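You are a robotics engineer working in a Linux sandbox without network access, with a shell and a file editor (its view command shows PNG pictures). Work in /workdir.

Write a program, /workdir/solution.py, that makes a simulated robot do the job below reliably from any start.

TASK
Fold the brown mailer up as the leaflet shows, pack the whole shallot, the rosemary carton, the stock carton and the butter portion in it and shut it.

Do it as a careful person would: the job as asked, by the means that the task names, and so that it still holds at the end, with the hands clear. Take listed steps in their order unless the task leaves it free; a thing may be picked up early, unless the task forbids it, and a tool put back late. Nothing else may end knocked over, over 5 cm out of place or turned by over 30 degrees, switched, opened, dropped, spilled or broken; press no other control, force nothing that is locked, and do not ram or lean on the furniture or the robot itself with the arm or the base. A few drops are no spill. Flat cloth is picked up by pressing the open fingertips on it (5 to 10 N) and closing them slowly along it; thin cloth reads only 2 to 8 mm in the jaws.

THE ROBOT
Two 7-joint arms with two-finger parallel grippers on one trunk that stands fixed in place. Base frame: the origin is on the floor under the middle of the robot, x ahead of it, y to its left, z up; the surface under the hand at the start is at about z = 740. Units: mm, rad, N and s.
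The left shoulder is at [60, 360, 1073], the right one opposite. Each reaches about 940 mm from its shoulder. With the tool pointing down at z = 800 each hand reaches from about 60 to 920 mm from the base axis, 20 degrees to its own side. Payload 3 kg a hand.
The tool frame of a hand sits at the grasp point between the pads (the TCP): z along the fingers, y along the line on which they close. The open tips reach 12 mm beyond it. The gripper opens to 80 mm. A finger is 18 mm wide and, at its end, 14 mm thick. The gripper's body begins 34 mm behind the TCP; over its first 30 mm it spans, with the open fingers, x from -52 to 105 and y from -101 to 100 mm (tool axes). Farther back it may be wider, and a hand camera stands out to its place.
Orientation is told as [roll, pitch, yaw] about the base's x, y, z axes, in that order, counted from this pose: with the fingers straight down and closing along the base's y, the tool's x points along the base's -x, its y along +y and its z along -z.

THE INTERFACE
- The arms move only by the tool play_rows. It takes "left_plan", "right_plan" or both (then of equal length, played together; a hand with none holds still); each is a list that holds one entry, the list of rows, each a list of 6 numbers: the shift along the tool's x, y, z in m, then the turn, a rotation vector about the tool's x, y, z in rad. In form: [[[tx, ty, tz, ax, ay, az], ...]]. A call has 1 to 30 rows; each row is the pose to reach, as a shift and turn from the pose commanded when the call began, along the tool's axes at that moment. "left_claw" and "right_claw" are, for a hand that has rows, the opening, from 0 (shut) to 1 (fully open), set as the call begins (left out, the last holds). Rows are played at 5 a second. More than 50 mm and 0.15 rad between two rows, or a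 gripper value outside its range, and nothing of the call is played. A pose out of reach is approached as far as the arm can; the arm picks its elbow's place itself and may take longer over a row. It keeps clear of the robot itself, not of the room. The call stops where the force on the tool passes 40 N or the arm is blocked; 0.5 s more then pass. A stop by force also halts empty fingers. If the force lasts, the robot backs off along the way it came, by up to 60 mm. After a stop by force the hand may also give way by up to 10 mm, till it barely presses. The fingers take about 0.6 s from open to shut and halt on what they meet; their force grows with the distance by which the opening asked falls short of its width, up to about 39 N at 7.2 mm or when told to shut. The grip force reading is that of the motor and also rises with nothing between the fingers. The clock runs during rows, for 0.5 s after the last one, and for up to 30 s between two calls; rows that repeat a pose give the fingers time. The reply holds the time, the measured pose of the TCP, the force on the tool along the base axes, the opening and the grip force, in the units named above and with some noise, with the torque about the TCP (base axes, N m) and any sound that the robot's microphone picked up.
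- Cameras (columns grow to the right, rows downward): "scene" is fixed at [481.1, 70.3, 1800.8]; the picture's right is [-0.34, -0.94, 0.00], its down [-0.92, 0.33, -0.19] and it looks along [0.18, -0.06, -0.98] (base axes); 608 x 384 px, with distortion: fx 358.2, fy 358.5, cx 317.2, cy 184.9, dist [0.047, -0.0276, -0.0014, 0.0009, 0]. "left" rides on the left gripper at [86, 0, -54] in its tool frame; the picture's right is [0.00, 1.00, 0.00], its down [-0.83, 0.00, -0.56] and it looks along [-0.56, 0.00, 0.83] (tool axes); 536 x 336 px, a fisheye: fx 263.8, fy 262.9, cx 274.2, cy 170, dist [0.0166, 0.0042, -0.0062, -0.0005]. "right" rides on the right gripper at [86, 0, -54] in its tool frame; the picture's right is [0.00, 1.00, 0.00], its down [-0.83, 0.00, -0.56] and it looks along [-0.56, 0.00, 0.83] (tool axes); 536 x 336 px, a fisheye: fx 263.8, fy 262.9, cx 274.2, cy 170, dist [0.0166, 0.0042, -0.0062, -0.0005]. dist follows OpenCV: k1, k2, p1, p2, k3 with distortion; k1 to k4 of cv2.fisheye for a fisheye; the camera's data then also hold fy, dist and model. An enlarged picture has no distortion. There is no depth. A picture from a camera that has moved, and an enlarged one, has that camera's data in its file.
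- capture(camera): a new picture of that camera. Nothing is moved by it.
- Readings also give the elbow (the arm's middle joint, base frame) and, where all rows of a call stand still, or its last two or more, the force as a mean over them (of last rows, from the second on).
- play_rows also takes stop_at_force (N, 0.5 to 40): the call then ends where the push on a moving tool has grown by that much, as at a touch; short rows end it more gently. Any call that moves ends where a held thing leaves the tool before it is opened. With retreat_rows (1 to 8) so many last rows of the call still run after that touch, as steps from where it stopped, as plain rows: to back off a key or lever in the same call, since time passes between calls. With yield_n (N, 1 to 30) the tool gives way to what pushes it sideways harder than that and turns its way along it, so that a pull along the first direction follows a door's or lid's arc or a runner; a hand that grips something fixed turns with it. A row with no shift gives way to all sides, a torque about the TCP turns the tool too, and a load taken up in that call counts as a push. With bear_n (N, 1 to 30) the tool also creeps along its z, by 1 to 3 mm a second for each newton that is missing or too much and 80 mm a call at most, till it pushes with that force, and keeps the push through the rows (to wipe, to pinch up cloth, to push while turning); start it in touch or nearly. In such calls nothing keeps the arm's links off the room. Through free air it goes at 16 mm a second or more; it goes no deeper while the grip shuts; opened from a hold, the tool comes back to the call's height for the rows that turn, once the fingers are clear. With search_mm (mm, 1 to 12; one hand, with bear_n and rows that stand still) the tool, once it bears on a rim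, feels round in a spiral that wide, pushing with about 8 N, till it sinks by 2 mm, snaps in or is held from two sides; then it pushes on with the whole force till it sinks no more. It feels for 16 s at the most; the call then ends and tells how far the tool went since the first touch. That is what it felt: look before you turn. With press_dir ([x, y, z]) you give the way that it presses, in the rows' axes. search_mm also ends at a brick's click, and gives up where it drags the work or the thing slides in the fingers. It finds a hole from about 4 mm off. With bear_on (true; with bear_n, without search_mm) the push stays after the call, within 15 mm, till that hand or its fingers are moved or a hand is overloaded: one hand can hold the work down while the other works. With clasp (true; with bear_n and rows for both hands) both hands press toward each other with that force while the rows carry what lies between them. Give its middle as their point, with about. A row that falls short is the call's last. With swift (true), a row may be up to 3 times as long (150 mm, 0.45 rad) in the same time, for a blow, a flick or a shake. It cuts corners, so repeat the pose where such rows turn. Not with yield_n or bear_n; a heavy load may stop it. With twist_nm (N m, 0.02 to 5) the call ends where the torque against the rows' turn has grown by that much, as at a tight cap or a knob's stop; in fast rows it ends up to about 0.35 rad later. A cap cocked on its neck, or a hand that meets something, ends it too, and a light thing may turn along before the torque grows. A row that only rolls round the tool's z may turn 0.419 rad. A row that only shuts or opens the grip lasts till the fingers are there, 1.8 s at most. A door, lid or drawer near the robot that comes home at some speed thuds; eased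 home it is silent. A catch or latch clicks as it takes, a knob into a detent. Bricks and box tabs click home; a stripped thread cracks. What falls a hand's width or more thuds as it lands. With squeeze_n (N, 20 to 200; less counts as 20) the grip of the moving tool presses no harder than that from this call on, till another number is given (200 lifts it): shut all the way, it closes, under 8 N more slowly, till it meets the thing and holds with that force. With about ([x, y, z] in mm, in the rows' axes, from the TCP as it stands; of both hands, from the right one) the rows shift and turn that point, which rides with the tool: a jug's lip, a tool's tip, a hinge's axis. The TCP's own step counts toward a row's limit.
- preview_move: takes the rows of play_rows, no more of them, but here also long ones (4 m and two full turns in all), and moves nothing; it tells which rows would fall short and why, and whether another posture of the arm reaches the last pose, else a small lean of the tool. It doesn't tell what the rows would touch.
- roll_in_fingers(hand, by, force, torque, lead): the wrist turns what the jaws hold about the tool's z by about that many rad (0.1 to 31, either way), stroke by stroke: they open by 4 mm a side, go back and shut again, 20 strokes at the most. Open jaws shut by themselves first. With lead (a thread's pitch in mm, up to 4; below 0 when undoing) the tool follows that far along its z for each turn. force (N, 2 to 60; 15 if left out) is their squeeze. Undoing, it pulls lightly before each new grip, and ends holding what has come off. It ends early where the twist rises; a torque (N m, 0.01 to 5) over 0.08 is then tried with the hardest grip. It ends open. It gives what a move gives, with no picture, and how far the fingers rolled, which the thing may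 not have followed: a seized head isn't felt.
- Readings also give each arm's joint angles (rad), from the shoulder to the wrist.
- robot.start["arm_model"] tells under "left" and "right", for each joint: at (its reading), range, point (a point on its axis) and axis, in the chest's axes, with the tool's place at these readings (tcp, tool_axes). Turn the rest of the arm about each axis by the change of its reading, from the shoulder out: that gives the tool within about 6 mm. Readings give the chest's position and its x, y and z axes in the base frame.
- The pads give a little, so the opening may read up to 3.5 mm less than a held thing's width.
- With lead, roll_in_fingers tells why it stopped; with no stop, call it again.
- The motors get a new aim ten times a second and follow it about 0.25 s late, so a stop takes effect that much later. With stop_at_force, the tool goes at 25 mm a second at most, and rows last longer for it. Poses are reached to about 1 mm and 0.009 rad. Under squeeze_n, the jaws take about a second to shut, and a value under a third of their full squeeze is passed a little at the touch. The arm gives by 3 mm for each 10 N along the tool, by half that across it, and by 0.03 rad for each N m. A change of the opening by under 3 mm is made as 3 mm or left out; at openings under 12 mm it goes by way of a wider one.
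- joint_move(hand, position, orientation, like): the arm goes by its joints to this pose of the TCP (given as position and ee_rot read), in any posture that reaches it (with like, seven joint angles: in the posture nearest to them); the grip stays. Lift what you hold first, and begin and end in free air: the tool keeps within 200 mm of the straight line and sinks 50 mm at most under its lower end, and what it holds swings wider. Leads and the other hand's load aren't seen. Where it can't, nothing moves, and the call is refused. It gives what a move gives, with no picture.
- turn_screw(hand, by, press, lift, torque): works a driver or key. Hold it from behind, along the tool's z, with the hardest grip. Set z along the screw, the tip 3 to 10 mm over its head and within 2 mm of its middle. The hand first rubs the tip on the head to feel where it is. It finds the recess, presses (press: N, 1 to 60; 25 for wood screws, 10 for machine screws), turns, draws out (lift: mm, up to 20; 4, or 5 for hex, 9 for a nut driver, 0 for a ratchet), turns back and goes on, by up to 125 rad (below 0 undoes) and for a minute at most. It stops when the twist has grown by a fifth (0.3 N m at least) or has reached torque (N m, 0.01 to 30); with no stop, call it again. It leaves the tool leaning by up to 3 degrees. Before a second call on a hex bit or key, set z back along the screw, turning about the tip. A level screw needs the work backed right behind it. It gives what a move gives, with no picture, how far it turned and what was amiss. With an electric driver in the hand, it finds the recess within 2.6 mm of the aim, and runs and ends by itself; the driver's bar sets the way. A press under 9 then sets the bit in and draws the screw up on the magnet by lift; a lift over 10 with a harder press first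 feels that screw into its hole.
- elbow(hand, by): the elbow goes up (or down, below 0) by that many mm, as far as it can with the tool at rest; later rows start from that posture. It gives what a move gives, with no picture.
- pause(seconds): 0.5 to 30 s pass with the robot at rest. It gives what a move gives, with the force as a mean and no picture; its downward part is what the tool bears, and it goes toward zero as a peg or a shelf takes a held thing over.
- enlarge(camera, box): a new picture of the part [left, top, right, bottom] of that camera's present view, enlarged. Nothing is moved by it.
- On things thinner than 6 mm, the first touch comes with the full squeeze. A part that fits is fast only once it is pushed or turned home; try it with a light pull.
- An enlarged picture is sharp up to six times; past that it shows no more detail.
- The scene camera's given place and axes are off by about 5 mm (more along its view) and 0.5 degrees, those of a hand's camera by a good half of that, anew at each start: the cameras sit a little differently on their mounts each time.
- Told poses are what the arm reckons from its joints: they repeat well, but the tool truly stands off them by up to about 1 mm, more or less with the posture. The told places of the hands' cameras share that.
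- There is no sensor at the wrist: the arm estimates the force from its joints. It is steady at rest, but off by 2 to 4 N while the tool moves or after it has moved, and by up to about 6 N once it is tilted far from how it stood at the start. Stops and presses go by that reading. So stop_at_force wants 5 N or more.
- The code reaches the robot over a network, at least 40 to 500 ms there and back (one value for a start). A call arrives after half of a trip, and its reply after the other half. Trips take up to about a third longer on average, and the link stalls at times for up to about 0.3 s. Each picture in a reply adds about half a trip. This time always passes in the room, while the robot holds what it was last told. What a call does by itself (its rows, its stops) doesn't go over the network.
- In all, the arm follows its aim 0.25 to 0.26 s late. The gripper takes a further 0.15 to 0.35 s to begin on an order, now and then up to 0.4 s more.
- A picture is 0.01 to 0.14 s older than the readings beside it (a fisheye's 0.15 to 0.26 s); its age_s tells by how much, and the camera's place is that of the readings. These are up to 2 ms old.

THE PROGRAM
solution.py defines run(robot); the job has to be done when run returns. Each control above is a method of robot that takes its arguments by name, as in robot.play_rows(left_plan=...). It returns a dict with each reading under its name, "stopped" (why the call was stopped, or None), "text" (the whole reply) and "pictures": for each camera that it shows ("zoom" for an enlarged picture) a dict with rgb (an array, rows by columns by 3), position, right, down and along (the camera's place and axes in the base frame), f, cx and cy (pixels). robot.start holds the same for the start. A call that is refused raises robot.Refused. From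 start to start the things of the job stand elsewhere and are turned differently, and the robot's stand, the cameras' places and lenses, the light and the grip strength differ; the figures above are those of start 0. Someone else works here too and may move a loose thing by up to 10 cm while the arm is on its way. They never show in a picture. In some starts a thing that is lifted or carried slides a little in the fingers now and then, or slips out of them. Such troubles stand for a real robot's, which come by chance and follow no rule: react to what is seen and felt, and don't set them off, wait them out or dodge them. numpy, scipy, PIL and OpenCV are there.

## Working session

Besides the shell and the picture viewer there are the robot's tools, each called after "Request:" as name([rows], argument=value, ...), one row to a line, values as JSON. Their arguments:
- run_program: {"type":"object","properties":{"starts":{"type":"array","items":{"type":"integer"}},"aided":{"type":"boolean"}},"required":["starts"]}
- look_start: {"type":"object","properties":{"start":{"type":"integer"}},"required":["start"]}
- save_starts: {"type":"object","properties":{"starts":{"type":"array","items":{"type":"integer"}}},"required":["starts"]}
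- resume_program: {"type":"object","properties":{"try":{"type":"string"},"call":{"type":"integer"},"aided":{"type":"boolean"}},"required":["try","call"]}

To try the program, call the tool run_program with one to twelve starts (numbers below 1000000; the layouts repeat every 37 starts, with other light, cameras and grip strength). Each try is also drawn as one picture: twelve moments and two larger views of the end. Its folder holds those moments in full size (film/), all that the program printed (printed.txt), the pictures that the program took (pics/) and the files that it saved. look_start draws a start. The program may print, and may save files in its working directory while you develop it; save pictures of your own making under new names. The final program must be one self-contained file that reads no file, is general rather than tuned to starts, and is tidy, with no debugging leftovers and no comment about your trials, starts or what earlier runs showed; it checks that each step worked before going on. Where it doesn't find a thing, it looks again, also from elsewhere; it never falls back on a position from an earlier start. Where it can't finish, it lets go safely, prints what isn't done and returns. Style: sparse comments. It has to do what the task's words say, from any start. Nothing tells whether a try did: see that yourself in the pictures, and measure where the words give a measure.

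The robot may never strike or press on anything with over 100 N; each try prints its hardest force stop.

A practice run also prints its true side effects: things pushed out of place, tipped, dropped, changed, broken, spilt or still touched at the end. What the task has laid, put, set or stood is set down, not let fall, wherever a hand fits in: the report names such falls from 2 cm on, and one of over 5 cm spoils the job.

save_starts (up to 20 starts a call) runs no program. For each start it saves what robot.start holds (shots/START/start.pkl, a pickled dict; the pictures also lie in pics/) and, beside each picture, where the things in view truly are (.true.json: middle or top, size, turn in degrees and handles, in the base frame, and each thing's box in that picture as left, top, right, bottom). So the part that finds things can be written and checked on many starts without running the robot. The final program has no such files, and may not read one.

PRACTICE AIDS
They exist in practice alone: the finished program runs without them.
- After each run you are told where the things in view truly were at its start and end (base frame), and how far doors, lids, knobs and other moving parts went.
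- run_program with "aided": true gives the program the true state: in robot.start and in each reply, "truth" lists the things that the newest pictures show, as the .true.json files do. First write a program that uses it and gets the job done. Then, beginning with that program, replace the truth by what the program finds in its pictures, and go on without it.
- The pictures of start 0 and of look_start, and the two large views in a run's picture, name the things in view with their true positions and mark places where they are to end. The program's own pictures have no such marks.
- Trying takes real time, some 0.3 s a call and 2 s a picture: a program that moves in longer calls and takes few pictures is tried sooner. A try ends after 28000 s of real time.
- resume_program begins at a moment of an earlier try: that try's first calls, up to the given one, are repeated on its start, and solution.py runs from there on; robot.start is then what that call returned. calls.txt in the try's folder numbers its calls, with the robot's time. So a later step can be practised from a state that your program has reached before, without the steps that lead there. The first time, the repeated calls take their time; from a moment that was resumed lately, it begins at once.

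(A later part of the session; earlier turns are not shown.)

```bash
cd /workdir; cat dev/lib.py dev/aid.py dev/box.py
```

```text
import numpy as np, cv2
from scipy.spatial.transform import Rotation as Rot
R0 = np.diag([-1.0, 1.0, -1.0])
def rotv(v): return Rot.from_rotvec(np.asarray(v,float)).as_matrix()
def logv(R): return Rot.from_matrix(R).as_rotvec()
def Rx(a): return rotv([np.radians(a),0,0])
def Ry(a): return rotv([0,np.radians(a),0])
def Rz(a): return rotv([0,0,np.radians(a)])
def pose(p,R=np.eye(3)):
    T=np.eye(4); T[:3,:3]=R; T[:3,3]=p; return T
inv=np.linalg.inv
def blend(A,B,t):
    return pose(A[:3,3]+(B[:3,3]-A[:3,3])*t, A[:3,:3]@rotv(logv(A[:3,:3].T@B[:3,:3])*t))
NEUTRAL={'left':-np.pi/2,'right':np.pi/2}
def split(h,T):
    Q=T[:3,:3]@R0; z=Q[:,2]; ax=np.array([-z[1],z[0],0.0]); n=np.linalg.norm(ax)
    sw=ax/n*np.arctan2(n,z[2]) if n>1e-9 else ax*0
    W=rotv(-sw)@Q; yaw=np.arctan2(W[1,0],W[0,0])
    return np.r_[T[:3,3],sw[:2],(yaw-NEUTRAL[h]+np.pi)%(2*np.pi)-np.pi+NEUTRAL[h]]
def join(x): return pose(x[:3],rotv([x[3],x[4],0])@rotv([0,0,x[5]])@R0)
def gap(A,B): return np.linalg.norm(A[:3,3]-B[:3,3]), np.linalg.norm(logv(A[:3,:3].T@B[:3,:3]))
def notes(r): return ' / '.join(l for l in r['text'].split('\n') if not l.startswith(('left_','right_','time','chest')) and 'joints allow' not in l)
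class Bot:
    def __init__(s,robot):
        s.robot=robot; s.r=dict(robot.start); s.cmd={h:s.at(h) for h in ('left','right')}; s.n=0
    def at(s,h): return pose(s.r[h+'_position'],Rot.from_euler('xyz',s.r[h+'_ee_rot']).as_matrix()@R0)
    def force(s,h): return np.array(s.r[h+'_wrist_force'])
    def take(s,r):
        s.n+=1; s.r.update(r); return r
    def play(s,plans,claws={},**kw):
        a=dict(kw)
        for h,P in plans.items():
            I=inv(s.cmd[h]); a[h+'_plan']=[[[float(v) for v in np.r_[(I@T)[:3,3]/1000,logv((I@T)[:3,:3])]] for T in P]]
            if h in claws: a[h+'_claw']=float(claws[h])
        r=s.take(s.robot.play_rows(**a))
        for h,P in plans.items():
            d,an=gap(P[-1],s.at(h))
            if (d>12 or an>0.08) and not r['stopped'] and not kw: print('SHORT',h,round(d),round(an,2),notes(r)); d=99
            s.cmd[h]=s.at(h) if r['stopped'] or d>12 or 'bear_n' in kw or 'yield_n' in kw else P[-1]
        if r['stopped'] and 'passed its limit' in r['text']: s.cmd={h:s.at(h) for h in s.cmd}
        return r
    def go(s,left=None,right=None,v=45,w=0.14,claws={},hold=0,**kw):
        W={h:(P if isinstance(P,list) else [P]) for h,P in (('left',left),('right',right)) if P is not None}
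        K=max(len(P) for P in W.values()); rows={h:[] for h in W}; last={h:s.cmd[h] for h in W}
        for k in range(K):
            tg={h:W[h][min(k,len(W[h])-1)] for h in W}
            a={h:split(h,last[h]) for h in W}; d={h:split(h,tg[h])-a[h] for h in W}
            n=max(1,int(np.ceil(max(max(np.linalg.norm(x[:3])/v,(np.linalg.norm(x[3:5])+abs(x[5]))/w) for x in d.values())-1e-6)))
            if max(gap(last[h],tg[h])[1] for h in W)<1.7:
                n=max(1,int(np.ceil(max(max(gap(last[h],tg[h])[0]/v,gap(last[h],tg[h])[1]/w) for h in W)-1e-6)))
                for h in W: rows[h]+=[blend(last[h],tg[h],(i+1)/n) for i in range(n)]
            else:
                for h in W: rows[h]+=[join(a[h]+d[h]*(i+1)/n) for i in range(n)]
            last=tg
        for h in W: rows[h]+=[rows[h][-1]]*hold
        N=len(rows[h])
        for i in range(0,N,30):
            r=s.play({h:rows[h][i:i+30] for h in W},claws if i==0 else {},**kw)
            if r['stopped']: break
        return r
    def claw(s,h,c,n=4,**kw): return s.play({h:[s.cmd[h]]*n},{h:c},**kw)
    def pic(s,c): s.n+=1; return s.robot.capture(camera=c)['pictures'][c]
    def zoom(s,c,box): s.n+=1; return s.robot.enlarge(camera=c,box=[int(v) for v in box])['pictures']['zoom']
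    def truth(s): return {t['name']:t for t in s.r.get('truth',[])}
    def show(s,h,tag=''):
        print(s.n,tag,h,s.r[h+'_position'],'F',s.r[h+'_wrist_force'],'T',s.r[h+'_torque'],'w',s.r[h+'_grip_width'],s.r['stopped'] or '')
def down(p,yaw=0,pitch=0,roll=0): return pose(p,Rz(yaw)@Ry(pitch)@Rx(roll)@R0)
SHORT={'front wall':'F','back wall':'B','lid':'lid','tuck flap':'tuck','left front ear':'LFe','right front ear':'RFe','left back ear':'LBe','right back ear':'RBe','left outer wall':'LO','right outer wall':'RO','left wall top':'LT','right wall top':'RT','left inner wall':'LI','right inner wall':'RI','left lid wing':'LW','right lid wing':'RW'}
def angles(b):
    t=b.truth(); m=t.get('brown mailer',{})
    return ' '.join(f"{v}={t['brown mailer '+k]['now']:.0f}" for k,v in SHORT.items() if 'brown mailer '+k in t and abs(t['brown mailer '+k]['now'])>0.5)+f" | {m.get('centre')} {m.get('yaw')} {m.get('tilt')}"
def true_frame(b):
    t=b.truth(); m=t['brown mailer']; c=np.array(m['centre'],float); a=m['yaw']
    loc={'left outer wall':(-108.2,0),'right outer wall':(108.2,0),'front wall':(0,-69),'back wall':(0,69)}
    for k,l in (('left inner wall',(-178,0)),('right inner wall',(178,0)),('lid',(0,132.2)),('tuck flap',(0,266.6))):
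        if 'brown mailer '+k in t and abs(t['brown mailer '+k]['pivot'][2]-741.6)<1.5: loc[k]=l
    A=[(0,0)];B=[c[:2]]
    for k,l in loc.items():
        if 'brown mailer '+k in t: A.append(l); B.append(t['brown mailer '+k]['pivot'][:2])
    A=np.array(A,float);B=np.array(B,float)
    if len(A)>2:
        a0=A-A.mean(0); b0=B-B.mean(0); a=np.degrees(np.arctan2((a0[:,0]*b0[:,1]-a0[:,1]*b0[:,0]).sum(),(a0*b0).sum()))
        c[:2]=B.mean(0)-Rz(a)[:2,:2]@A.mean(0)
    return pose([c[0],c[1],740],Rz(a))
def st(b,h,tag='',M=None):
    p=np.array(b.r[h+'_position']); F=b.force(h)
    if M is not None: p=(inv(M)@np.r_[p,1])[:3]; F=M[:3,:3].T@F
    snd=notes(b.r).replace("the force on the tool changed by as much as was asked; the commanded pose now lies on the row's line, as far along as the tool got",'touch')
    print(b.n,tag,h[0],np.round(p,1).tolist(),'F',np.round(F,1).tolist(),'w',b.r[h+'_grip_width'],angles(b),snd)
def tip(M,u,v,z,cam=0,lu=0,lv=0,at=(0,0,12)):
    R=M[:3,:3]@rotv(np.radians([-lv,lu,0]))@Rz(180+cam)@R0
    return pose((M@[u,v,z,1])[:3]-R@np.array(at,float),R)
import builtins
_LOG=open('log.txt','w',buffering=1)
def print(*a): builtins.print(*a,file=_LOG)
def c_(a): return np.cos(np.radians(a))
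def s_(a): return np.sin(np.radians(a))
def press(b,h,T,n=20):
    up=pose([0,0,10])@T; b.go(**{h:up})
    b.go(**{h:pose([0,0,-5])@T},v=2,stop_at_force=6)
    return b.play({h:[b.cmd[h]]*3},bear_n=n,bear_on=True,press_dir=[float(x) for x in b.cmd[h][:3,:3].T@[0,0,-1]])
def _box(x0,x1,y0,y1,z0,z1): return np.array([[x0,y0,z0],[x1,y1,z1]],float)
HANDBOX=[_box(-24,24,-104,104,-115,-34),_box(-52,-28,-16,16,-85,-44),_box(76,113,-16,16,-85,-48),_box(24,80,-8,8,-100,-68),_box(-45,45,-45,45,-260,-105),_box(-30,30,-92,92,-165,-115),_box(-10,10,-60,60,-34,12)]
_PTS=np.concatenate([np.stack(np.meshgrid(*[np.linspace(B[0,i],B[1,i],max(2,int((B[1,i]-B[0,i])/14))) for i in range(3)]),-1).reshape(-1,3) for B in HANDBOX])
def hand_gap(A,B):
    d=1e9
    for T in (inv(A)@B,inv(B)@A):
        P=_PTS@T[:3,:3].T+T[:3,3]
        for X in HANDBOX: d=min(d,np.linalg.norm(np.maximum(0,np.maximum(X[0]-P,P-X[1])),axis=1).min())
    return d
_play=Bot.play
def _checked(s,plans,claws={},**kw):
    n=len(next(iter(plans.values())))
    g=min(hand_gap(*[plans[h][i] if h in plans else s.cmd[h] for h in ('left','right')]) for i in list(range(0,n,3))+[n-1])
    if g<15: print('GAP',round(g))
    r=_play(s,plans,claws,**kw)
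    if 'would meet' in r['text'] or (r['stopped'] and 'stop_at_force' not in kw): print('ABORT',s.n,notes(r)[:200]); raise Quit
    return r
Bot.play=_checked
class Quit(Exception): pass
def run(robot):
    b=Bot(robot)
    try: main(b)
    except Quit: b.pic('scene'); b.pic('left'); b.pic('right')
def lean_on(b,h,T,n=20):
    b.go(**{h:pose([0,0,8])@T},v=20,hold=1); f0=b.force(h)[2]
    b.go(**{h:pose([0,0,-n*0.22])@T},v=4,hold=2)
    f=b.force(h)[2]-f0
    if abs(f-n)>4: b.go(**{h:pose([0,0,(f-n)*0.25])@b.cmd[h]},hold=2)
def st2(b,tag,M):
    o=[]
    for h in ('left','right'):
        p=(inv(M)@np.r_[b.r[h+'_position'],1])[:3]; F=M[:3,:3].T@b.force(h)
        o.append(h[0]+'(%.1f %.1f %.1f) F(%.0f %.0f %.0f)'%(*p,*F))
    d=inv(M)@true_frame(b)
    print(b.n,tag,*o,angles(b).split('|')[0],'d(%.1f %.1f %.1f)'%(d[0,3],d[1,3],np.degrees(np.arctan2(d[1,0],d[0,0]))),'z',b.truth()['brown mailer']['centre'][2],notes(b.r)[:90])
import json
_TR=open('trace.jsonl','w',buffering=1)
def _take(s,r):
    s.n+=1; s.r.update(r)
    _TR.write(json.dumps(dict({k:v for k,v in s.r.items() if k.startswith(('left_','right_','time'))},n=s.n,ang=angles(s),note=notes(s.r)))+'\n'); return r
Bot.take=_take
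SHOWQ=False
def fold(u,v,nu,nv,a):
    p=np.array([u,v,1.6]); R=rotv(np.radians(a)*np.array([nv,-nu,0.0]))
    return pose(p-R@p,R)
fF=lambda a: fold(0,-69,0,-1,a)
fB=lambda a: fold(0,69,0,1,a)
fL=lambda a: fold(0,132.2,0,1,a)
fT=lambda a: fold(0,266.6,0,1,a)
fE=lambda s,a: fold(s*105,0,s,0,a)
fW=lambda s,a: fold(s*97,0,s,0,a)
fO=lambda s,a: fold(s*108.2,0,s,0,a)
fI=lambda s,a,c: fold(s*171.3,0,s,0,a)@fold(s*178,0,s,0,c)
def axes(x,z):
    x=np.array(x,float); z=np.array(z,float); z/=np.linalg.norm(z); x=x-z*(x@z); x/=np.linalg.norm(x)
    return np.c_[x,np.cross(z,x),z]
def gripF(u,cam,depth=22,lean=0):
    R=axes([cam,0,0],[-s_(lean),c_(lean),0])
    return pose([u,-132+depth-12,1.6],R)
def back(T,d): return T@pose([0,0,-d])
def up(T,d): return pose([0,0,d])@T
def ang(b,k): return b.truth().get('brown mailer '+k,{}).get('now',np.nan)
def wait(b,s): b.take(b.robot.pause(seconds=s))
def frame3(b):
    m=b.truth()['brown mailer']; return m['centre'],m['yaw'],m['tilt']
def st3(b,tag,M,hs=('left','right')):
    o=[]
    for h in hs:
        p=(inv(M)@np.r_[b.r[h+'_position'],1])[:3]; F=M[:3,:3].T@b.force(h)
        o.append(h[0]+'(%.0f %.0f %.0f) F(%.0f %.0f %.0f) w%.1f'%(*p,*F,b.r[h+'_grip_width'])+(' q'+str(np.round(np.degrees(b.r[h+'_joint angles'])).astype(int).tolist()).replace(' ','') if SHOWQ else ''))
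    m=b.truth().get('brown mailer'); c=''
    if m: c='c(%.0f %.0f %.0f) y%.0f t%.0f'%(*(inv(M)@np.r_[m['centre'],1])[:3],(m['yaw']-np.degrees(np.arctan2(M[1,0],M[0,0]))+180)%360-180,m['tilt'])
    print(b.n,tag,*o,angles(b).split('|')[0],c,notes(b.r)[:90])
def rows_of(b,h,P):
    I=inv(b.cmd[h]); return [[[float(v) for v in np.r_[(I@T)[:3,3]/1000,logv((I@T)[:3,:3])]] for T in P]]
def preview(b,**plans):
    r=b.robot.preview_move(**{h+'_plan':rows_of(b,h,P) for h,P in plans.items()}); b.n+=1
    return r['text']
```

```bash
cd /workdir; cat dev/s1.py dev/s2.py dev/s3.py
```

```text
def ang(b,k): return b.truth().get('brown mailer '+k,{}).get('now',np.nan)
def wait(b,s): b.take(b.robot.pause(seconds=s))
def front_wall(b,P,H):
    M=true_frame(b); U=-30
    b.go(**{P:tip(M,U,-160,120,0),H:tip(M,U,15,120,90,0,25)},claws={P:0,H:1})
    b.go(**{H:tip(M,U,15,12,90,0,25,(9,0,12))})
    b.go(**{H:tip(M,U,15,3.2-10,90,0,25,(9,0,12))},v=4,hold=2)
    T=lambda v,z,l=0: tip(M,U,v,z,0,0,-l,at=(0,-13.5,12))
    M=true_frame(b)
    b.go(**{P:[T(-140,15),T(-136,3),T(-135,0)]},v=8,hold=1)
    b.go(**{P:T(-129,0)},v=2,hold=1)
    b.go(**{P:[T(-69-(60-min(a,6)*0.3)*c_(a),63*s_(a)) for a in range(2,41,2)]},hold=1); st2(b,'lift',M)
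    b.go(**{P:[T(-150,45),T(-142,20),T(-140,4)]},v=10,hold=1)
    def path(a):
        l=np.clip((a-15)*0.75,0,30); e=12; push=2
        d=np.array([-c_(a),s_(a)]); n=np.array([-s_(a),-c_(a)]); C=np.array([-69,1.6])+63*d+1.6*n
        p=C-e*(np.array([-s_(l),c_(l)]) if 90-a>l else d)+[push,0]
        return T(p[0],p[1],l)
    M=true_frame(b)
    b.go(**{P:[path(a) for a in range(15,96,4)]},hold=1); st2(b,'up',M); wait(b,10)
    b.go(**{P:[path(a) for a in (85,75,65)]+[T(-145,55,30),T(-145,110,20)]},v=15); st2(b,'away',M)
    b.go(**{H:[tip(M,U,15,20,90,0,25,(9,0,12)),tip(M,U,200,150,90)]})
def chain(B,d,f,s,off=1.6):
    p=np.array([69,1.6])+63.2*np.array([c_(B),s_(B)])+134.4*np.array([c_(B+d),s_(B+d)]); a=B+d+f
    return p+s*np.array([c_(a),s_(a)])+off*np.array([s_(a),-c_(a)])
def lid_lift(b,F,B):
    M=true_frame(b)
    T=lambda v,z: tip(M,0,v,z,0,at=(0,13.5,12))
    b.go(**{F:tip(M,0,-20,110,-90),B:T(335,60)},claws={F:1,B:0})
    b.go(**{F:tip(M,0,-20,10,-90),B:T(330,10)})
    b.go(**{F:tip(M,0,-20,3.2-8,-90),B:T(327,0)},v=4,hold=2); st2(b,'hold',M)
    M=true_frame(b)
    b.go(**{B:T(321,0)},v=2,hold=1); st2(b,'edge',M)
    R=lambda a: 251.5-min(a,2)*0.5-(a/30)**2*8
    b.go(**{B:[T(69+R(a)*c_(a),R(a)*s_(a)) for a in np.r_[0.5:3:0.5,3:34:1.5]]},hold=1); st2(b,'lift',M)
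    wait(b,8)
    b.go(**{B:[T(69+R(a)*c_(a),R(a)*s_(a)) for a in (27,22,17)]+[T(345,75)]},v=15,hold=1); st2(b,'free',M)
def lid_raise(b,F,B):
    M=true_frame(b)
    T=lambda v,z,l: tip(M,0,v,z,90,0,l,at=(-9,0,12))
    b.go(**{B:[T(345,75,25),T(340,20,25)]},claws={B:1})
    b.go(**{B:T(322,18,27)},v=8); st2(b,'under',M)
    for a,d,l in ((3,19,42),(10,25,50),(20,31,50),(35,35,50),(55,40,50)):
        b.go(**{B:T(*chain(a,d,3,32),l)},v=6,w=0.06,hold=1); st2(b,f'{a},{d}',M)
    wait(b,8)
    b.go(**{B:[T(*chain(a,d,3,32),50) for a,d in ((45,33),(35,26),(25,20))]+[T(300,150,45)]},v=15,hold=1); st2(b,'free',M)
def wall_pt(a,s=52): return np.array([69,1.6])+s*np.array([c_(a),s_(a)])+1.6*np.array([s_(a),-c_(a)])
def plough(b,F,B):
    M=true_frame(b)
    T=lambda v,z,l: tip(M,0,v,z,90,0,l,at=(-9,0,12))
    b.go(**{B:[T(260,42,38),T(190,42,38)]},v=25)
    for v in (160,135,115):
        b.go(**{B:T(v,42,38)},v=6,hold=1); st2(b,f'v{v}',M)
    for a in (55,75,95):
        b.go(**{B:[T(*wall_pt(x),38) for x in (a-10,a-5,a) if x>=50]},v=4,hold=1); st2(b,f'a{a}',M)
    wait(b,8)
    b.go(**{B:[T(*wall_pt(x),38) for x in (85,75,65,58)]},v=8,hold=1); st2(b,'free',M)
def squeeze(b,F,B):
    M=true_frame(b)
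    TB=lambda a: tip(M,0,*wall_pt(a),90,0,38,at=(-9,0,12))
    TF=lambda a: tip(M,0,*(wall_pt(a)*[-1,1]),-90,0,-38,at=(-9,0,12))
    b.go(**{F:[tip(M,0,-20,90,-90),tip(M,0,-130,90,-90,0,-30),tip(M,0,-135,45,-90,0,-38,at=(-9,0,12))]},v=25)
    b.go(**{F:TF(58)},v=6,hold=1); st2(b,'front',M)
    for a in (78,98,118,128,138):
        al=np.linspace(a-(20 if a<120 else 10),a,6)[1:]
        b.go(**{F:[TF(x) for x in al],B:[TB(x) for x in al]},hold=1); st2(b,f'a{a}',M)
    b.pic('scene'); wait(b,12)
    al=np.arange(133,64,-5)
    b.go(**{F:[TF(x) for x in al],B:[TB(x) for x in al]},hold=1)
    b.go(**{F:tip(M,0,-170,100,-90,0,-30),B:tip(M,0,200,100,90,0,30)}); st2(b,'free',M)
def lerp(keys,n):
    keys=np.array(keys,float)
    return [k0+(k1-k0)*t for k0,k1 in zip(keys,keys[1:]) for t in np.linspace(0,1,n+1)[1:]]
SG={'left':1,'right':-1}
def home(h): return down([450,380*SG[h],1000],0)
def far(h): return down([330,600*SG[h],1050],0)
def high(T,z=1060): return up(T,max(0,z-T[2,3]))
def near_yaw(h,a,per=180):
    c=-45*SG[h]; return (a-c+per/2)%per-per/2+c
def move_item(b,h,name,xy,yaw,z=0):
    t=b.truth()[name]; c=t['centre']; a=near_yaw(h,t['yaw']); a2=near_yaw(h,yaw)
    b.go(**{h:[down([c[0],c[1],880],a),down([c[0],c[1],755],a)]},claws={h:0.9},hold=1); b.claw(h,0,6,squeeze_n=25)
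    b.go(**{h:[down([c[0],c[1],820],a),down([*xy,820],a2),down([*xy,756+z],a2)]},hold=1); b.claw(h,0.9,4,squeeze_n=200)
    b.go(**{h:down([*xy,900],a2)})
def mframe(x,y,a): return pose([x,y,740],Rz(a))
def drag(b,h,A,B,G,pv=90):
    a0=np.degrees(np.arctan2(A[1,0],A[0,0])); d=inv(A)@B; da=np.degrees(np.arctan2(d[1,0],d[0,0]))
    p0,p1=(A@[0,pv,0,1])[:3],(B@[0,pv,0,1])[:3]
    n=int(max(2,abs(da)/4,np.linalg.norm(p1-p0)/15))
    b.go(**{h:[up(pose(p0+(p1-p0)*t,Rz(a0+da*t))@pose([0,-pv,0])@G,3) for t in np.linspace(0,1,n+1)]+[B@G]},hold=1)
def grab_front(b,h,o,s,MB):
    M=true_frame(b); G=gripF(s*26,s)
    T=M@fF(55)@G
    b.go(**{h:[up(back(T,60),60),back(T,40)],o:home(o)},claws={h:0.4,o:1})
    b.go(**{h:T},v=15,hold=1); b.claw(h,0,5); st3(b,'pinch',M)
    drag(b,h,M,MB,fF(55)@G)
def back_fold(b,h,o,s,M):
    G=gripF(s*26,s)
    H=lambda v,z: tip(M,0,v,z,90,0,27,(9,0,12))
    b.go(**{o:[H(308,120),H(308,12)]})
    b.go(**{o:H(308,3.2-7)},v=2,hold=1); st3(b,'hold',M); print('CALL',b.n)
    P=lambda B,F,c=0: M@fold(0,69,0,-1,B)@pose([0,-c,0])@fF(F)@G
    def run(keys,n=5,**kw):
        for k0,k1 in zip(keys,keys[1:]):
            b.go(**{h:[P(*k) for k in lerp([k0,k1],n)]},v=12,w=0.08,hold=1); st3(b,str(k1),M,[h])
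    run([(0,55,0),(10,60,-2),(20,65,-4),(45,55,-4),(70,28,-4),(87,12,-7)])
    b.go(**{o:[H(310,20),H(370,120),down([330,600*SG[o],1050],0)]}); st3(b,'free',M); print('CALL',b.n)
    run([(87,12,-7),(110,15,-7),(125,15,-7),(138,15,-7)])
    b.pic('scene'); wait(b,12)
    run([(138,15,-7),(110,15,-6),(85,20,-3),(60,30,0),(30,45,0),(0,70,0)])
    run([(0,70,0),(0,100,0),(0,115,0),(0,127,0)])
    wait(b,12)
    run([(0,127,0),(0,75,0)]); b.claw(h,0.4,4); st3(b,'open',M,[h])
    b.go(**{h:[back(b.cmd[h],60),home(h)]}); st3(b,'away',M,[h]); print('CALL',b.n)
def turn(b,h,s,MC):
    M=true_frame(b); G=gripF(s*26,s); T=M@fF(75)@G
    o='left' if h=='right' else 'right'; b.go(**{o:far(o)})
    b.go(**{h:[high(back(T,60)),back(T,40)]},claws={h:0.4}); b.go(**{h:T},v=15,hold=1); b.claw(h,0,5); st3(b,'pinch',M,[h])
    b.go(**{h:M@fF(88)@G})
    drag(b,h,M,MC,fF(88)@G,0); st3(b,'turned',MC,[h]); print('CALL',b.n)
def touch(M,R,p,n,half=(9,13.5)):
    Rm=M[:3,:3].T@R
    d=max(abs(Rm[:,0]@n)*half[0]+abs(Rm[:,1]@n)*half[1],0)
    return pose((M@np.r_[p+n*d,1])[:3]-R[:,2]*12,R)
def contact(M,R,X,p,poly,w=0):
    n=-X[:3,2]; T=pose((M@X@np.r_[p,1])[:3]-R[:,2]*12,R)
    H=hand_parts(w); Q=np.r_[H['tip'],H['fing']]; I=inv(M@X)@T; Q=Q@I[:3,:3].T+I[:3,3]
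    Z=Q.copy(); Z[:,2]=1.6; ins=_pdist(Z,poly)<-1.0
    return pose(M[:3,:3]@n*(Q[ins,2].max() if ins.any() else 0))@T
def HF(M,h,a=90): return M@fF(a)@gripF(-SG[h]*45,-SG[h],21,-25*SG[h])
def let_go(b,h,M,a0):
    b.go(**{h:[HF(M,h),HF(M,h,a0)]},v=4); b.claw(h,0.3,3); b.go(**{h:[back(HF(M,h,a0),100),side(M,h)]})
def hold_front(b,h,M,a0=75):
    s=-SG[h]
    if b.r[h+'_grip_width']<10 and b.cmd[h][2,3]<830:
        b.go(**{h:M@fF(a0)@gripF(s*26,s)}); b.claw(h,0.3,3)
    else: b.go(**{h:[back(HF(M,h,a0),130),back(HF(M,h,a0),40)]},claws={h:0.3})
    b.go(**{h:HF(M,h,a0)},v=15,hold=1); b.claw(h,0,4)
    b.go(**{h:HF(M,h)}); b.go(**{h:up(HF(M,h),-7)},v=2,hold=1); st3(b,'hold',M,[h])
def side(M,h): return tip(M,-SG[h]*330,-60,190,270-SG[h]*45)
def ear_pose(M,s,back_,A,e,extra=0):
    I=np.interp
    if back_:
        R=tip(M,0,0,0,270+s*I(e,[0,50],[45,28]),s*I(e,[30,110],[40,27]),I(e,[0,50],[-10,-20]))[:3,:3]
        X=fB(A)@fE(s,e)
        return pose(M[:3,:3]@X[:3,2]*-extra)@contact(M,R,X,[s*(105+I(e,[0,60],[57,47])),69+I(e,[0,60],[38,34]),0],[(s*u,v) for u,v in _EAR])
    X=fF(A)@fE(s,e); R=tip(M,0,0,0,0 if s>0 else 180,s*25)[:3,:3]
    return touch(M,R,(X@[s*(105+I(e,[0,40],[50,45])),-96,-extra,1])[:3],-X[:3,2])
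def ear(b,w,s,M,back_,A,top=135):
    T=lambda e,x=0: ear_pose(M,s,back_,A,e,x)
    out=lambda X,d,z=0: pose(M[:3,:3]@[s*d,0,z])@X
    S=T(0,8 if back_ else 12)
    b.go(**{w:[out(S,80,60),out(S,35,8),S]},v=25,claws={w:0})
    for e0,e1 in ((0,45),(45,90),(90,top)):
        b.go(**{w:[T(e) for e in np.linspace(e0,e1,7)[1:]]},v=8,hold=1); st3(b,f'e{e1}',M,[w])
    wait(b,10)
    b.go(**{w:[T(e) for e in np.arange(top-10,59,-10)]+[out(T(60),60,50)]},v=15); st3(b,'off',M)
def finger(M,s,u,z,w,v=-5,corner=13.5,lean=0):
    R=tip(M,0,0,0,270,s*lean)[:3,:3]; y=np.sign(-s*(M[:3,0]@R[:,1]))
    return pose((M@[s*u,v,z,1])[:3]-R@[0,y*(w/2+corner),12],R)
def chain_pt(O,T,I,r):
    p=fO(1,O)@fI(1,T,I)@[178+r,0,0,1]; return p[0],p[2]
def chain_lift(b,w,h,s,M,locked,W=48):
    G=lambda u,z,l=8: finger(M,s,u,z,W,lean=l)
    H=lambda a=90: HF(M,h,a)
    L=[up(H(),z) for z in (2,23,15,7,0)] if locked else [up(H(75),3),up(H(72),42),up(H(74),28),up(H(77),14),H(80)]
    b.go(**{h:[H()]+L[:2]},v=10,hold=1)
    b.go(**{w:[G(262,90),G(250,14)]},claws={w:W/80}); b.pic(w)
    b.go(**{w:G(236,14)},v=3,hold=1); st3(b,'edge',M)
    b.go(**{w:[G(235,17),G(231,22),G(225,30)],h:L[2:]},v=4,hold=1); st3(b,'down',M)
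    b.go(**{h:[H(),up(H(),-7)]},v=3,hold=1); st3(b,'press',M)
    for K in (((25,116,8),(35,112,5),(50,108,0)),((70,108,0),(90,108,0)),((105,107,0),(116,105,0))):
        b.go(**{w:[G(108+R*c_(a),R*s_(a),l) for a,R,l in K]},v=6,hold=1); st3(b,f'a{K[-1][0]}',M,[w])
def chain_roll(b,w,s,M,W=48):
    def path(a,O=90):
        T=a*0.6
        if a<=90: return finger(M,s,*chain_pt(O,T,a-T,51),W)
        return finger(M,s,*chain_pt(O,T,a-T,37.5),W,corner=0)
    b.pic(w); f0=b.force(w)[2]
    b.go(**{w:[path(a) for a in range(63,85,3)]},hold=1); st3(b,'r84',M,[w])
    for a in range(90,136,5):
        b.go(**{w:path(a)},v=1.5,hold=1)
        for i in range(15):
            if b.force(w)[2]-f0<13: break
            wait(b,2)
        st3(b,f'r{a} {i}',M,[w])
def click(b,w,s,M):
    T=lambda z,u=105: tip(M,s*u,-5,z,270)
    for u,z,W in ((102,33,36),(103,30,26),(104,27,18)):
        b.go(**{w:T(z,u)},v=2,claws={w:W/80},hold=2); st3(b,f'W{W}',M,[w])
    for W in (6.5,5.5,7.5):
        b.go(**{w:T(25)},v=2,claws={w:18/80},hold=2)
        heard='click' in b.claw(w,W/80,5)['text']; st3(b,f'W{W}',M,[w])
        heard|='click' in b.go(**{w:T(13)},v=1.5,hold=2)['text']; st3(b,'z13',M,[w])
        for i in range(4):
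            wait(b,3); st3(b,'  w',M,[w]); heard|='click' in b.r['text']
            if heard: break
        if heard: break
    b.go(**{w:T(10)},v=1.5,hold=2); wait(b,6); st3(b,'set',M,[w])
    b.go(**{w:T(23)},v=4); b.claw(w,0.35,3); b.go(**{w:[T(110),side(M,w)]}); st3(b,'done',M,[w])
def walls1(b):
    M=true_frame(b)
    hold_front(b,'right',M); M=true_frame(b)
    b.go(left=[down([480,330,1000],-90)])
    ear(b,'left',-1,M,False,90); ear(b,'left',-1,M,True,65); b.go(left=side(M,'left')); print('CALL',b.n)
def walls2(b):
    M=true_frame(b); b.go(left=side(M,'left'))
    let_go(b,'right',M,76); M=true_frame(b); hold_front(b,'left',M); b.pic('right')
    ear(b,'right',1,M,False,90); ear(b,'right',1,M,True,68); print('CALL',b.n)
    chain_lift(b,'right','left',1,M,False); print('CALL',b.n); chain_roll(b,'right',1,M); click(b,'right',1,M); print('CALL',b.n)
    let_go(b,'left',M,90); M=true_frame(b); hold_front(b,'right',M,90)
    chain_lift(b,'left','right',-1,M,True); print('CALL',b.n); chain_roll(b,'left',-1,M); click(b,'left',-1,M); print('CALL',b.n)
```

```bash
cd /workdir; cat dev/s4.py dev/m.py dev/kin.py dev/clr.py dev/off.py dev/mk.sh
```

```text
def LID(B=88,l=0): return fB(B)@fL(l)
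def flap_grip(M,s,t,l=0,u=78,r=32,tilt=12,press=0,B=88):
    R=axes([0,1,0],[-s*c_(tilt),-s_(tilt),0])
    return M@LID(B,l)@pose([0,-press,0])@fT(t)@pose(np.array([s*u,266.6+r,1.6])-12*R[:,2],R)
def wing_grip(M,s,e,r=34,d=85,tilt=0,B=88,l=0):
    R=axes([0,1,0],[-s*c_(tilt),-s_(tilt),0])
    return M@LID(B,l)@fW(s,e)@pose(np.array([s*(97+r),132.2+d,1.6])-12*R[:,2],R)
def lidpt(lam,d,r): return np.array([71.2-d*c_(lam)-r*s_(lam),64.8+d*s_(lam)-r*c_(lam)])
def palm(M,s,u,v,z,roll=0):
    R=axes([0,-s_(roll),c_(roll)],[-s,0,0])
    return M@pose(np.array([s*u,v,z])+34*R[:,2],R)
def both(f,*a,**k): return dict(left=f(-1,*a,**k),right=f(1,*a,**k))
def seat(b,w,s,M):
    T=lambda z,u=105,th=0: tip(M,s*u,-5,z,270,s*th)
    for i in range(3):
        b.go(**{w:T(28,101,-7)},v=2,w=0.04,claws={w:22/80},hold=1); b.claw(w,0,4); st3(b,'clamp',M,[w])
        if b.r[w+'_grip_width']<13: break
        b.go(**{w:T(28,102,2)},v=2,w=0.02,hold=1); st3(b,'roll2',M,[w])
        b.go(**{w:T(29,104,11)},v=2,w=0.02,hold=3); st3(b,'roll11',M,[w])
        b.go(**{w:T(27,105,0)},v=2,w=0.04,hold=1); st3(b,'roll0',M,[w])
        if b.r[w+'_grip_width']<13: break
    for W in (6.5,5.5,7.5):
        heard='click' in b.r['text'] 
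        b.claw(w,14/80,2); b.go(**{w:T(25)},v=2); heard|='click' in b.claw(w,W/80,5)['text']; st3(b,f'W{W}',M,[w])
        heard|='click' in b.go(**{w:T(12)},v=1.5,hold=2)['text']; st3(b,'z12',M,[w])
        for i in range(3):
            if heard: break
            wait(b,2); st3(b,'  w',M,[w]); heard|='click' in b.r['text']
        if heard or ang(b,('left' if s<0 else 'right')+' wall top')>84: break
    b.go(**{w:T(10)},v=1.5,hold=2); wait(b,3); st3(b,'set',M,[w])
    b.go(**{w:T(23)},v=4); b.claw(w,0.35,3); b.go(**{w:[T(110),side(M,w)]}); st3(b,'done',M,[w])
def flap(b,M,hands):
    S={h:-SG[h] for h in hands}; G=lambda f:{h:f(s) for h,s in S.items()}
    b.go(**G(lambda s:[back(flap_grip(M,s,0),40),flap_grip(M,s,0)]),v=25,claws={h:0.4 for h in S},hold=1)
    b.go(**G(lambda s:flap_grip(M,s,0)),claws={h:0 for h in S},hold=4); st3(b,'fpinch',M,hands)
    for t0,t1 in ((0,50),(50,100)):
        b.go(**G(lambda s:[flap_grip(M,s,t,press=2.5) for t in np.linspace(t0,t1,9)]),hold=1); st3(b,f't{t1}',M,hands)
    wait(b,5)
    b.go(**G(lambda s:[flap_grip(M,s,t,press=1) for t in np.linspace(95,55,7)]),hold=1); st3(b,'t55',M,hands)
    b.go(**G(lambda s:flap_grip(M,s,55)),claws={h:0.3 for h in S},hold=3)
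    b.go(**G(lambda s:back(flap_grip(M,s,55),110))); st3(b,'foff',M,hands)
def wings(b,M,e0):
    G=lambda s,t,d=0: back(wing_grip(M,s,e0[s]+(50-e0[s])*t),d)
    b.go(**both(lambda s:[G(s,0,70),G(s,0,40)]),claws=dict(left=.4,right=.4)); b.go(**both(G,0),v=20,hold=1)
    b.go(**both(G,0),claws=dict(left=0,right=0),hold=4); st3(b,'wpinch',M)
    b.go(**both(lambda s:[G(s,t) for t in np.linspace(0,1,15)]),hold=1); st3(b,'w50',M); wait(b,2)
    E={-1:25,1:46}
    b.go(**both(lambda s:[wing_grip(M,s,e) for e in np.linspace(50,E[s],6)]))
    b.go(**both(lambda s:wing_grip(M,s,E[s])),claws=dict(left=1,right=1),hold=3); st3(b,'wopen',M)
    def P(s,e,x=0):
        v,z=lidpt(88,95,53.3*s_(e)-22); return palm(M,s,97+53.3*c_(e)+1.6*s_(e)+x,v,z,2)
    b.go(**both(lambda s:P(s,E[s],12)),v=15,hold=1); st3(b,'palm0',M); b.pic('left'); print('CALL',b.n)
    for t0,t1 in ((0,.4),(.4,.7),(.7,1)):
        b.go(**both(lambda s:[P(s,E[s]+(90-E[s])*t,-t) for t in np.linspace(t0,t1,6)]),v=4,hold=1); st3(b,f'palm{t1}',M)
    def Q(s,lam,u=97.6):
        d=np.interp(lam,[35,60,88],[100,90,102]); ro=np.interp(lam,[35,60,75,88],[8,15,12,2])
        v,z=lidpt(lam,d,-1.6); c=np.array([v,z])+9*np.array([-s_(ro),c_(ro)])+40*np.array([-c_(ro),-s_(ro)])
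        return palm(M,s,u,c[0],c[1],ro)
    for L in ((88,82,75),(68,60),(52,45),(40,35)):
        b.go(**both(lambda s:[Q(s,l) for l in L]),v=4,hold=1); st3(b,f'lam{L[-1]}',M)
    b.pic('scene'); wait(b,4)
    b.go(**both(lambda s:[Q(s,35,115)]),v=6,hold=1); st3(b,'unclasp',M)
    b.go(**both(lambda s:[up(Q(s,42,125),3),up(Q(s,45,200),20),up(Q(s,45,260),60)]),v=15,hold=1); st3(b,'woff',M)
def tuck_pose(M,lam,d,tau,W):
    R=axes([-1,0,0],[0,s_(tau),-c_(tau)]); y=np.sign(R[1,1]); v,z=lidpt(lam,d,-1.6)
    return M@pose(np.array([0,v,z])-R@[0,y*W/2,12],R)
def tuck_geo(lam,d,t,rho):
    a=lidpt(lam,d,-1.6); f=lidpt(lam,134.4+rho*c_(t)+1.6*s_(t),rho*s_(t)-1.6*c_(t))-a
    return np.degrees(np.arctan2(-f[1],-f[0])),np.hypot(*f)
def tuck(b,M,h='left'):
    T=lambda *a: tuck_pose(M,*a)
    b.go(**{h:[up(T(62,112,0,80),30),T(62,112,0,80)]},claws={h:1})
    b.go(**{h:[T(50,112,0,80),T(40,112,8,80),T(32,112,18,80)]},v=6,hold=1); st3(b,'l32',M,[h]); b.pic(h)
    for t,rho in ((70,50),(82,43),(92,37),(101,32),(108,30)):
        tau,W=tuck_geo(30,112,t,rho); b.go(**{h:T(30,112,tau,W)},v=3,w=.04,claws={h:W/80},hold=2); st3(b,f't{t} {tau:.0f} {W:.0f}',M,[h])
    for lam in (26,23,20):
        tau,W=tuck_geo(lam,112,108,30); b.go(**{h:T(lam,112,tau,W)},v=2,hold=1); st3(b,f'l{lam}',M,[h])
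    b.pic(h); b.go(**{h:T(19,112,20,50)},v=4,w=.08,claws={h:50/80},hold=1); st3(b,'rel',M,[h])
    b.go(**{h:[T(12,112,5,50),T(5,112,0,50)]},v=3,hold=1); st3(b,'l5',M,[h])
    b.go(**{h:T(-2,112,0,50)},v=2,hold=1); st3(b,'l0',M,[h]); wait(b,8); st3(b,'held',M,[h])
    b.go(**{h:up(T(0,112,0,50),120)},v=15); st3(b,'off',M,[h]); wait(b,5); st3(b,'end',M,[h]); b.pic('scene')
def main(b):
    M=true_frame(b); b.cmd['right']=up(b.at('right'),-7)
    seat(b,'left',-1,M)
    b.go(right=up(b.cmd['right'],7),v=4); b.claw('right',0.3,3); b.go(right=[back(b.cmd['right'],100),side(M,'right')])
    M=true_frame(b)
    swing(b,'left',up(back(flap_grip(M,-1,0),150),40),15); swing(b,'right',up(back(flap_grip(M,1,0),150),40),15); print('CALL',b.n)
    flap(b,M,['left']); print('CALL',b.n)
    M=true_frame(b); wings(b,M,{-1:0,1:45}); print('CALL',b.n)
    M=true_frame(b); b.go(left=up(b.cmd['left'],150),right=up(back(b.cmd['right'],60),150))
    swing(b,'left',up(tuck_pose(M,62,112,0,80),100),40); print('CALL',b.n); tuck(b,M)
class Arm:
    def __init__(s,start,h):
        m=start['arm_model'][h]; s.q0=np.array(m['at']); s.lim=np.array(m['range']); s.p=np.array(m['point'],float); s.a=np.array(m['axis'],float); s.sg=1 if h=='left' else -1
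        s.C=pose(start['chest position'],np.array(start['chest axes']).T); s.T0=pose(m['tcp'],np.array(m['tool_axes']).T)
        u,_,v=np.linalg.svd(s.T0[:3,:3]); s.T0[:3,:3]=u@v; s.a/=np.linalg.norm(s.a,axis=1)[:,None]
    def fk(s,q):
        X=s.C; P=[]; A=[]
        for p,a,d in zip(s.p,s.a,q-s.q0):
            P.append(X[:3,:3]@p+X[:3,3]); A.append(X[:3,:3]@a); R=rotv(a*d); X=X@pose(p-R@p,R)
        return X@s.T0,np.array(P),np.array(A)
    def swivel(s,q): return -s.sg*np.degrees(np.arcsin(s.fk(np.array(q))[2][3,2]))
    def ik(s,T,q,out=None,n=50):
        q=np.array(q,float)
        for i in range(n):
            X,P,A=s.fk(q); e=np.r_[(T[:3,3]-X[:3,3])/300,logv(T[:3,:3]@X[:3,:3].T)]; J=np.r_[np.cross(A,X[:3,3]-P).T/300,A.T]
            if out is not None: e=np.r_[e,-s.sg*np.sin(np.radians(out))-A[3,2]]; J=np.r_[J,[np.r_[np.cross(A[:3],A[3])[:,2],0,0,0,0]]]
            if np.abs(e).max()<1e-3: break
            d=J.T@np.linalg.solve(J@J.T+1e-4*np.eye(len(e)),e); q=np.clip(q+d/max(1,np.abs(d).max()/0.3),s.lim[:,0],s.lim[:,1])
        return q,np.abs(e).max()
    def posture(s,h,T,out=0):
        q=np.radians([0,15,0,110,0,55,-45]); X=s.fk(q)[0]; lim=s.lim.copy(); s.lim[6]=-9,9
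        for t in (.3,.6,1): q,e=s.ik(X,q,out*t)
        a=split(h,X); x=split(h,T); x[5]=a[5]
        for t in (.2,.4,.6,.8,1): q,e=s.ik(join(a+(x-a)*t),q,out)
        Q=T[:3,:3].T@join(x)[:3,:3]; q[6]-=np.arctan2(Q[1,0],Q[0,0])*np.sign(s.fk(q)[2][6]@T[:3,2]); s.lim=lim
        q[6]=(q[6]-lim[6].mean()+np.pi)%(2*np.pi)-np.pi+lim[6].mean()
        return s.ik(T,q,out)
def swing(b,h,T,out=0):
    q,e=Arm(b.robot.start if 'arm_model' in b.robot.start else ARM,h).posture(h,T,out)
    t0=b.r['time']
    r=b.take(b.robot.joint_move(hand=h,position=[float(x) for x in T[:3,3]],orientation=[float(x) for x in Rot.from_matrix(T[:3,:3]@R0).as_euler('xyz')],like=[float(x) for x in q]))
    b.cmd[h]=T; print('swing',h,round(r['time']-t0,1),np.round(np.degrees(q)).astype(int).tolist(),np.round(np.degrees(r[h+'_joint angles'])).astype(int).tolist(),notes(r)[:100])
ARM={'arm_model': {'left': {'at': [0.20473, 0.09826, 0.1138, 2.056, -0.01396, 0.98803, 0.3276], 'range': [[-2.86234, 2.86234], [-1.72788, 1.72788], [-2.86234, 2.86234], [0.10472, 3.03687], [-2.86234, 2.86234], [-0.57596, 3.12414], [-3.64774, 2.07694]], 'point': [[60.0, 360.0, 0.0], [60.0, 360.0, 0.0], [90.4, 353.7, 314.5], [168.3, 327.9, 306.4], [515.5, 212.0, 163.9], [515.5, 212.0, 163.9], [598.9, 183.9, 56.9]], 'axis': [[0.0, 0.0, -1.0], [0.2033, 0.9791, 0.0], [-0.0961, 0.02, -0.9952], [0.3126, 0.9498, -0.0111], [-0.7911, 0.2668, 0.5504], [0.3199, 0.9475, 0.0005], [0.0, -0.0005, 1.0]], 'slides': [False, False, False, False, False, False, False], 'tcp': [598.9, 184.0, -43.1], 'tool_axes': [[-1.0, -0.002, 0.0], [-0.002, 1.0, 0.0005], [0.0, 0.0005, -1.0]]}, 'right': {'at': [0.15551, -0.10891, 0.09669, 2.28586, 0.01309, 0.96237, 0.24382], 'range': [[-2.86234, 2.86234], [-1.72788, 1.72788], [-2.86234, 2.86234], [0.10472, 3.03687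], [-2.86234, 2.86234], [-0.57596, 3.12414], [-3.64774, 2.07694]], 'point': [[60.0, -360.0, 0.0], [60.0, -360.0, 0.0], [26.1, -365.3, 314.1], [105.5, -344.8, 323.1], [457.0, -256.1, 171.9], [457.0, -256.1, 171.9], [542.6, -234.8, 65.1]], 'axis': [[0.0, 0.0, 1.0], [-0.1548, 0.9879, 0.0], [-0.1073, -0.0168, 0.9941], [-0.2489, 0.9685, -0.0105], [0.7972, 0.1987, -0.5701], [-0.2417, 0.9704, 0.0003], [0.0017, 0.0007, -1.0]], 'slides': [False, False, False, False, False, False, False], 'tcp': [542.7, -234.7, -34.9], 'tool_axes': [[-1.0, -0.0003, -0.0017], [-0.0003, 1.0, 0.0007], [0.0017, 0.0007, -1.0]]}}, 'chest position': [-0.0, 0.1, 1072.9], 'chest axes': [[1.0, 0.0004, 0.0], [-0.0004, 1.0, 0.0], [0.0, 0.0, 1.0]]}
def _rect(a,b,c,d): return [(a,c),(b,c),(b,d),(a,d)]
_EAR=[(105,72),(169,72),(169,114),(145,127),(105,130)]
_WING=[(97,133.5),(107,136),(124.5,150),(140,172.5),(150.3,191),(150.3,239.5),(97,258)]
def panels(A):
    g=lambda k:A.get(k,0); F=fF(g('F')); B=fB(g('B')); L=B@fL(g('lid'))
    P={'base':(np.eye(4),_rect(-108,108,-69,69)),'F':(F,_rect(-105,105,-132,-69)),'B':(B,_rect(-105,105,69,132.2)),'lid':(L,_rect(-97,97,132.2,266.6)),
       'tuck':(L@fT(g('tuck')),[(-92,266.6),(92,266.6),(92,305),(86,317),(72,323),(-72,323),(-86,317),(-92,305)])}
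    for s,n in ((-1,'L'),(1,'R')):
        m=lambda Q,sv=1:[(s*u,sv*v) for u,v in Q]; O=fO(s,g(n+'O'))
        P[n+'Fe']=(F@fE(s,g(n+'Fe')),m(_EAR,-1)); P[n+'Be']=(B@fE(s,g(n+'Be')),m(_EAR)); P[n+'W']=(L@fW(s,g(n+'W')),m(_WING))
        P[n+'O']=(O,m(_rect(108.2,171.3,-70,70))); P[n+'I']=(O@fI(s,g(n+'T'),g(n+'I')),m([(178,-66),(239,-63),(239,63),(178,66)]))
    return P
def _grid(x0,x1,y0,y1,z0,z1,d=7):
    ax=[np.linspace(a,b,max(2,int(abs(b-a)/d)+1)) for a,b in ((x0,x1),(y0,y1),(z0,z1))]
    G=np.stack(np.meshgrid(*ax,indexing='ij'),-1); m=np.ones(G.shape[:3],bool); m[1:-1,1:-1,1:-1]=False
    return G[m]
def _cyl(r,z0,z1): return np.array([[r*c_(a),r*s_(a),z] for a in range(0,360,12) for z in np.arange(z0,z1+1,10)])
_k=np.arange(120)+.5; _S=np.c_[np.sqrt(1-(1-_k/60)**2)*np.cos(_k*2.4),np.sqrt(1-(1-_k/60)**2)*np.sin(_k*2.4),1-_k/60]
_FIX={'body':np.r_[_grid(-17,17,-103,103,-50,-34),_grid(-24,24,-103,103,-112,-50)],'bbox':_grid(-52,-28,-16,16,-85,-44),'cam':np.r_[_S*21+[94,0,-66],_grid(24,80,-8,8,-100,-72)],'l7':np.r_[_cyl(45,-260,-105),_grid(-30,30,-92,92,-165,-115,12)]}
def hand_parts(w):
    t=_grid(-9,9,0,13.5,-6,12,4.5); f=np.array([[x,y+(-6-z)*0.66,z] for x in (-9,0,9) for y in (2,13.5) for z in np.arange(-25,-5,4.)]+[[x,y,z] for x in(-9,9) for y in (8,26) for z in (-29,-34)])
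    both=lambda Q:np.r_[Q+[0,w/2,0],(Q+[0,w/2,0])*[1,-1,1]]
    return dict(_FIX,tip=both(t),fing=both(f))
def _pdist(Q,poly):
    poly=np.array(poly,float); a=poly; e=np.roll(poly,-1,0)-a; d=Q[:,None,:2]-a
    t=np.clip((d*e).sum(-1)/(e*e).sum(-1),0,1); D=np.linalg.norm(d-t[...,None]*e,axis=-1).min(1)
    cr=e[:,0]*d[...,1]-e[:,1]*d[...,0]; D[(cr>=0).all(1)|(cr<=0).all(1)]=0
    return np.hypot(D,Q[:,2]-1.6)-1.6
def clr(T,w,M,A,lim=10):
    X=inv(M)@T; out={}; PN=panels(A)
    for pn,Q in hand_parts(w).items():
        Q=Q@X[:3,:3].T+X[:3,3]
        if Q[:,2].min()<lim: out[pn+'-table']=round(Q[:,2].min())
        for k,(F,poly) in PN.items():
            I=inv(F); d=_pdist(Q@I[:3,:3].T+I[:3,3],poly).min()
            if d<lim: out[pn+'-'+k]=round(d)
    return out
import sys,builtins
for f in ('lib','aid','box','s2','s3','clr','kin','s4'): exec(open(f'/workdir/dev/{f}.py').read().replace("open('log.txt','w',buffering=1)","sys.stdout"))
M=mframe(500,0,-90)
#!/bin/bash
cd /workdir; cat dev/lib.py "$@" > solution.py; python3 -m py_compile solution.py
```

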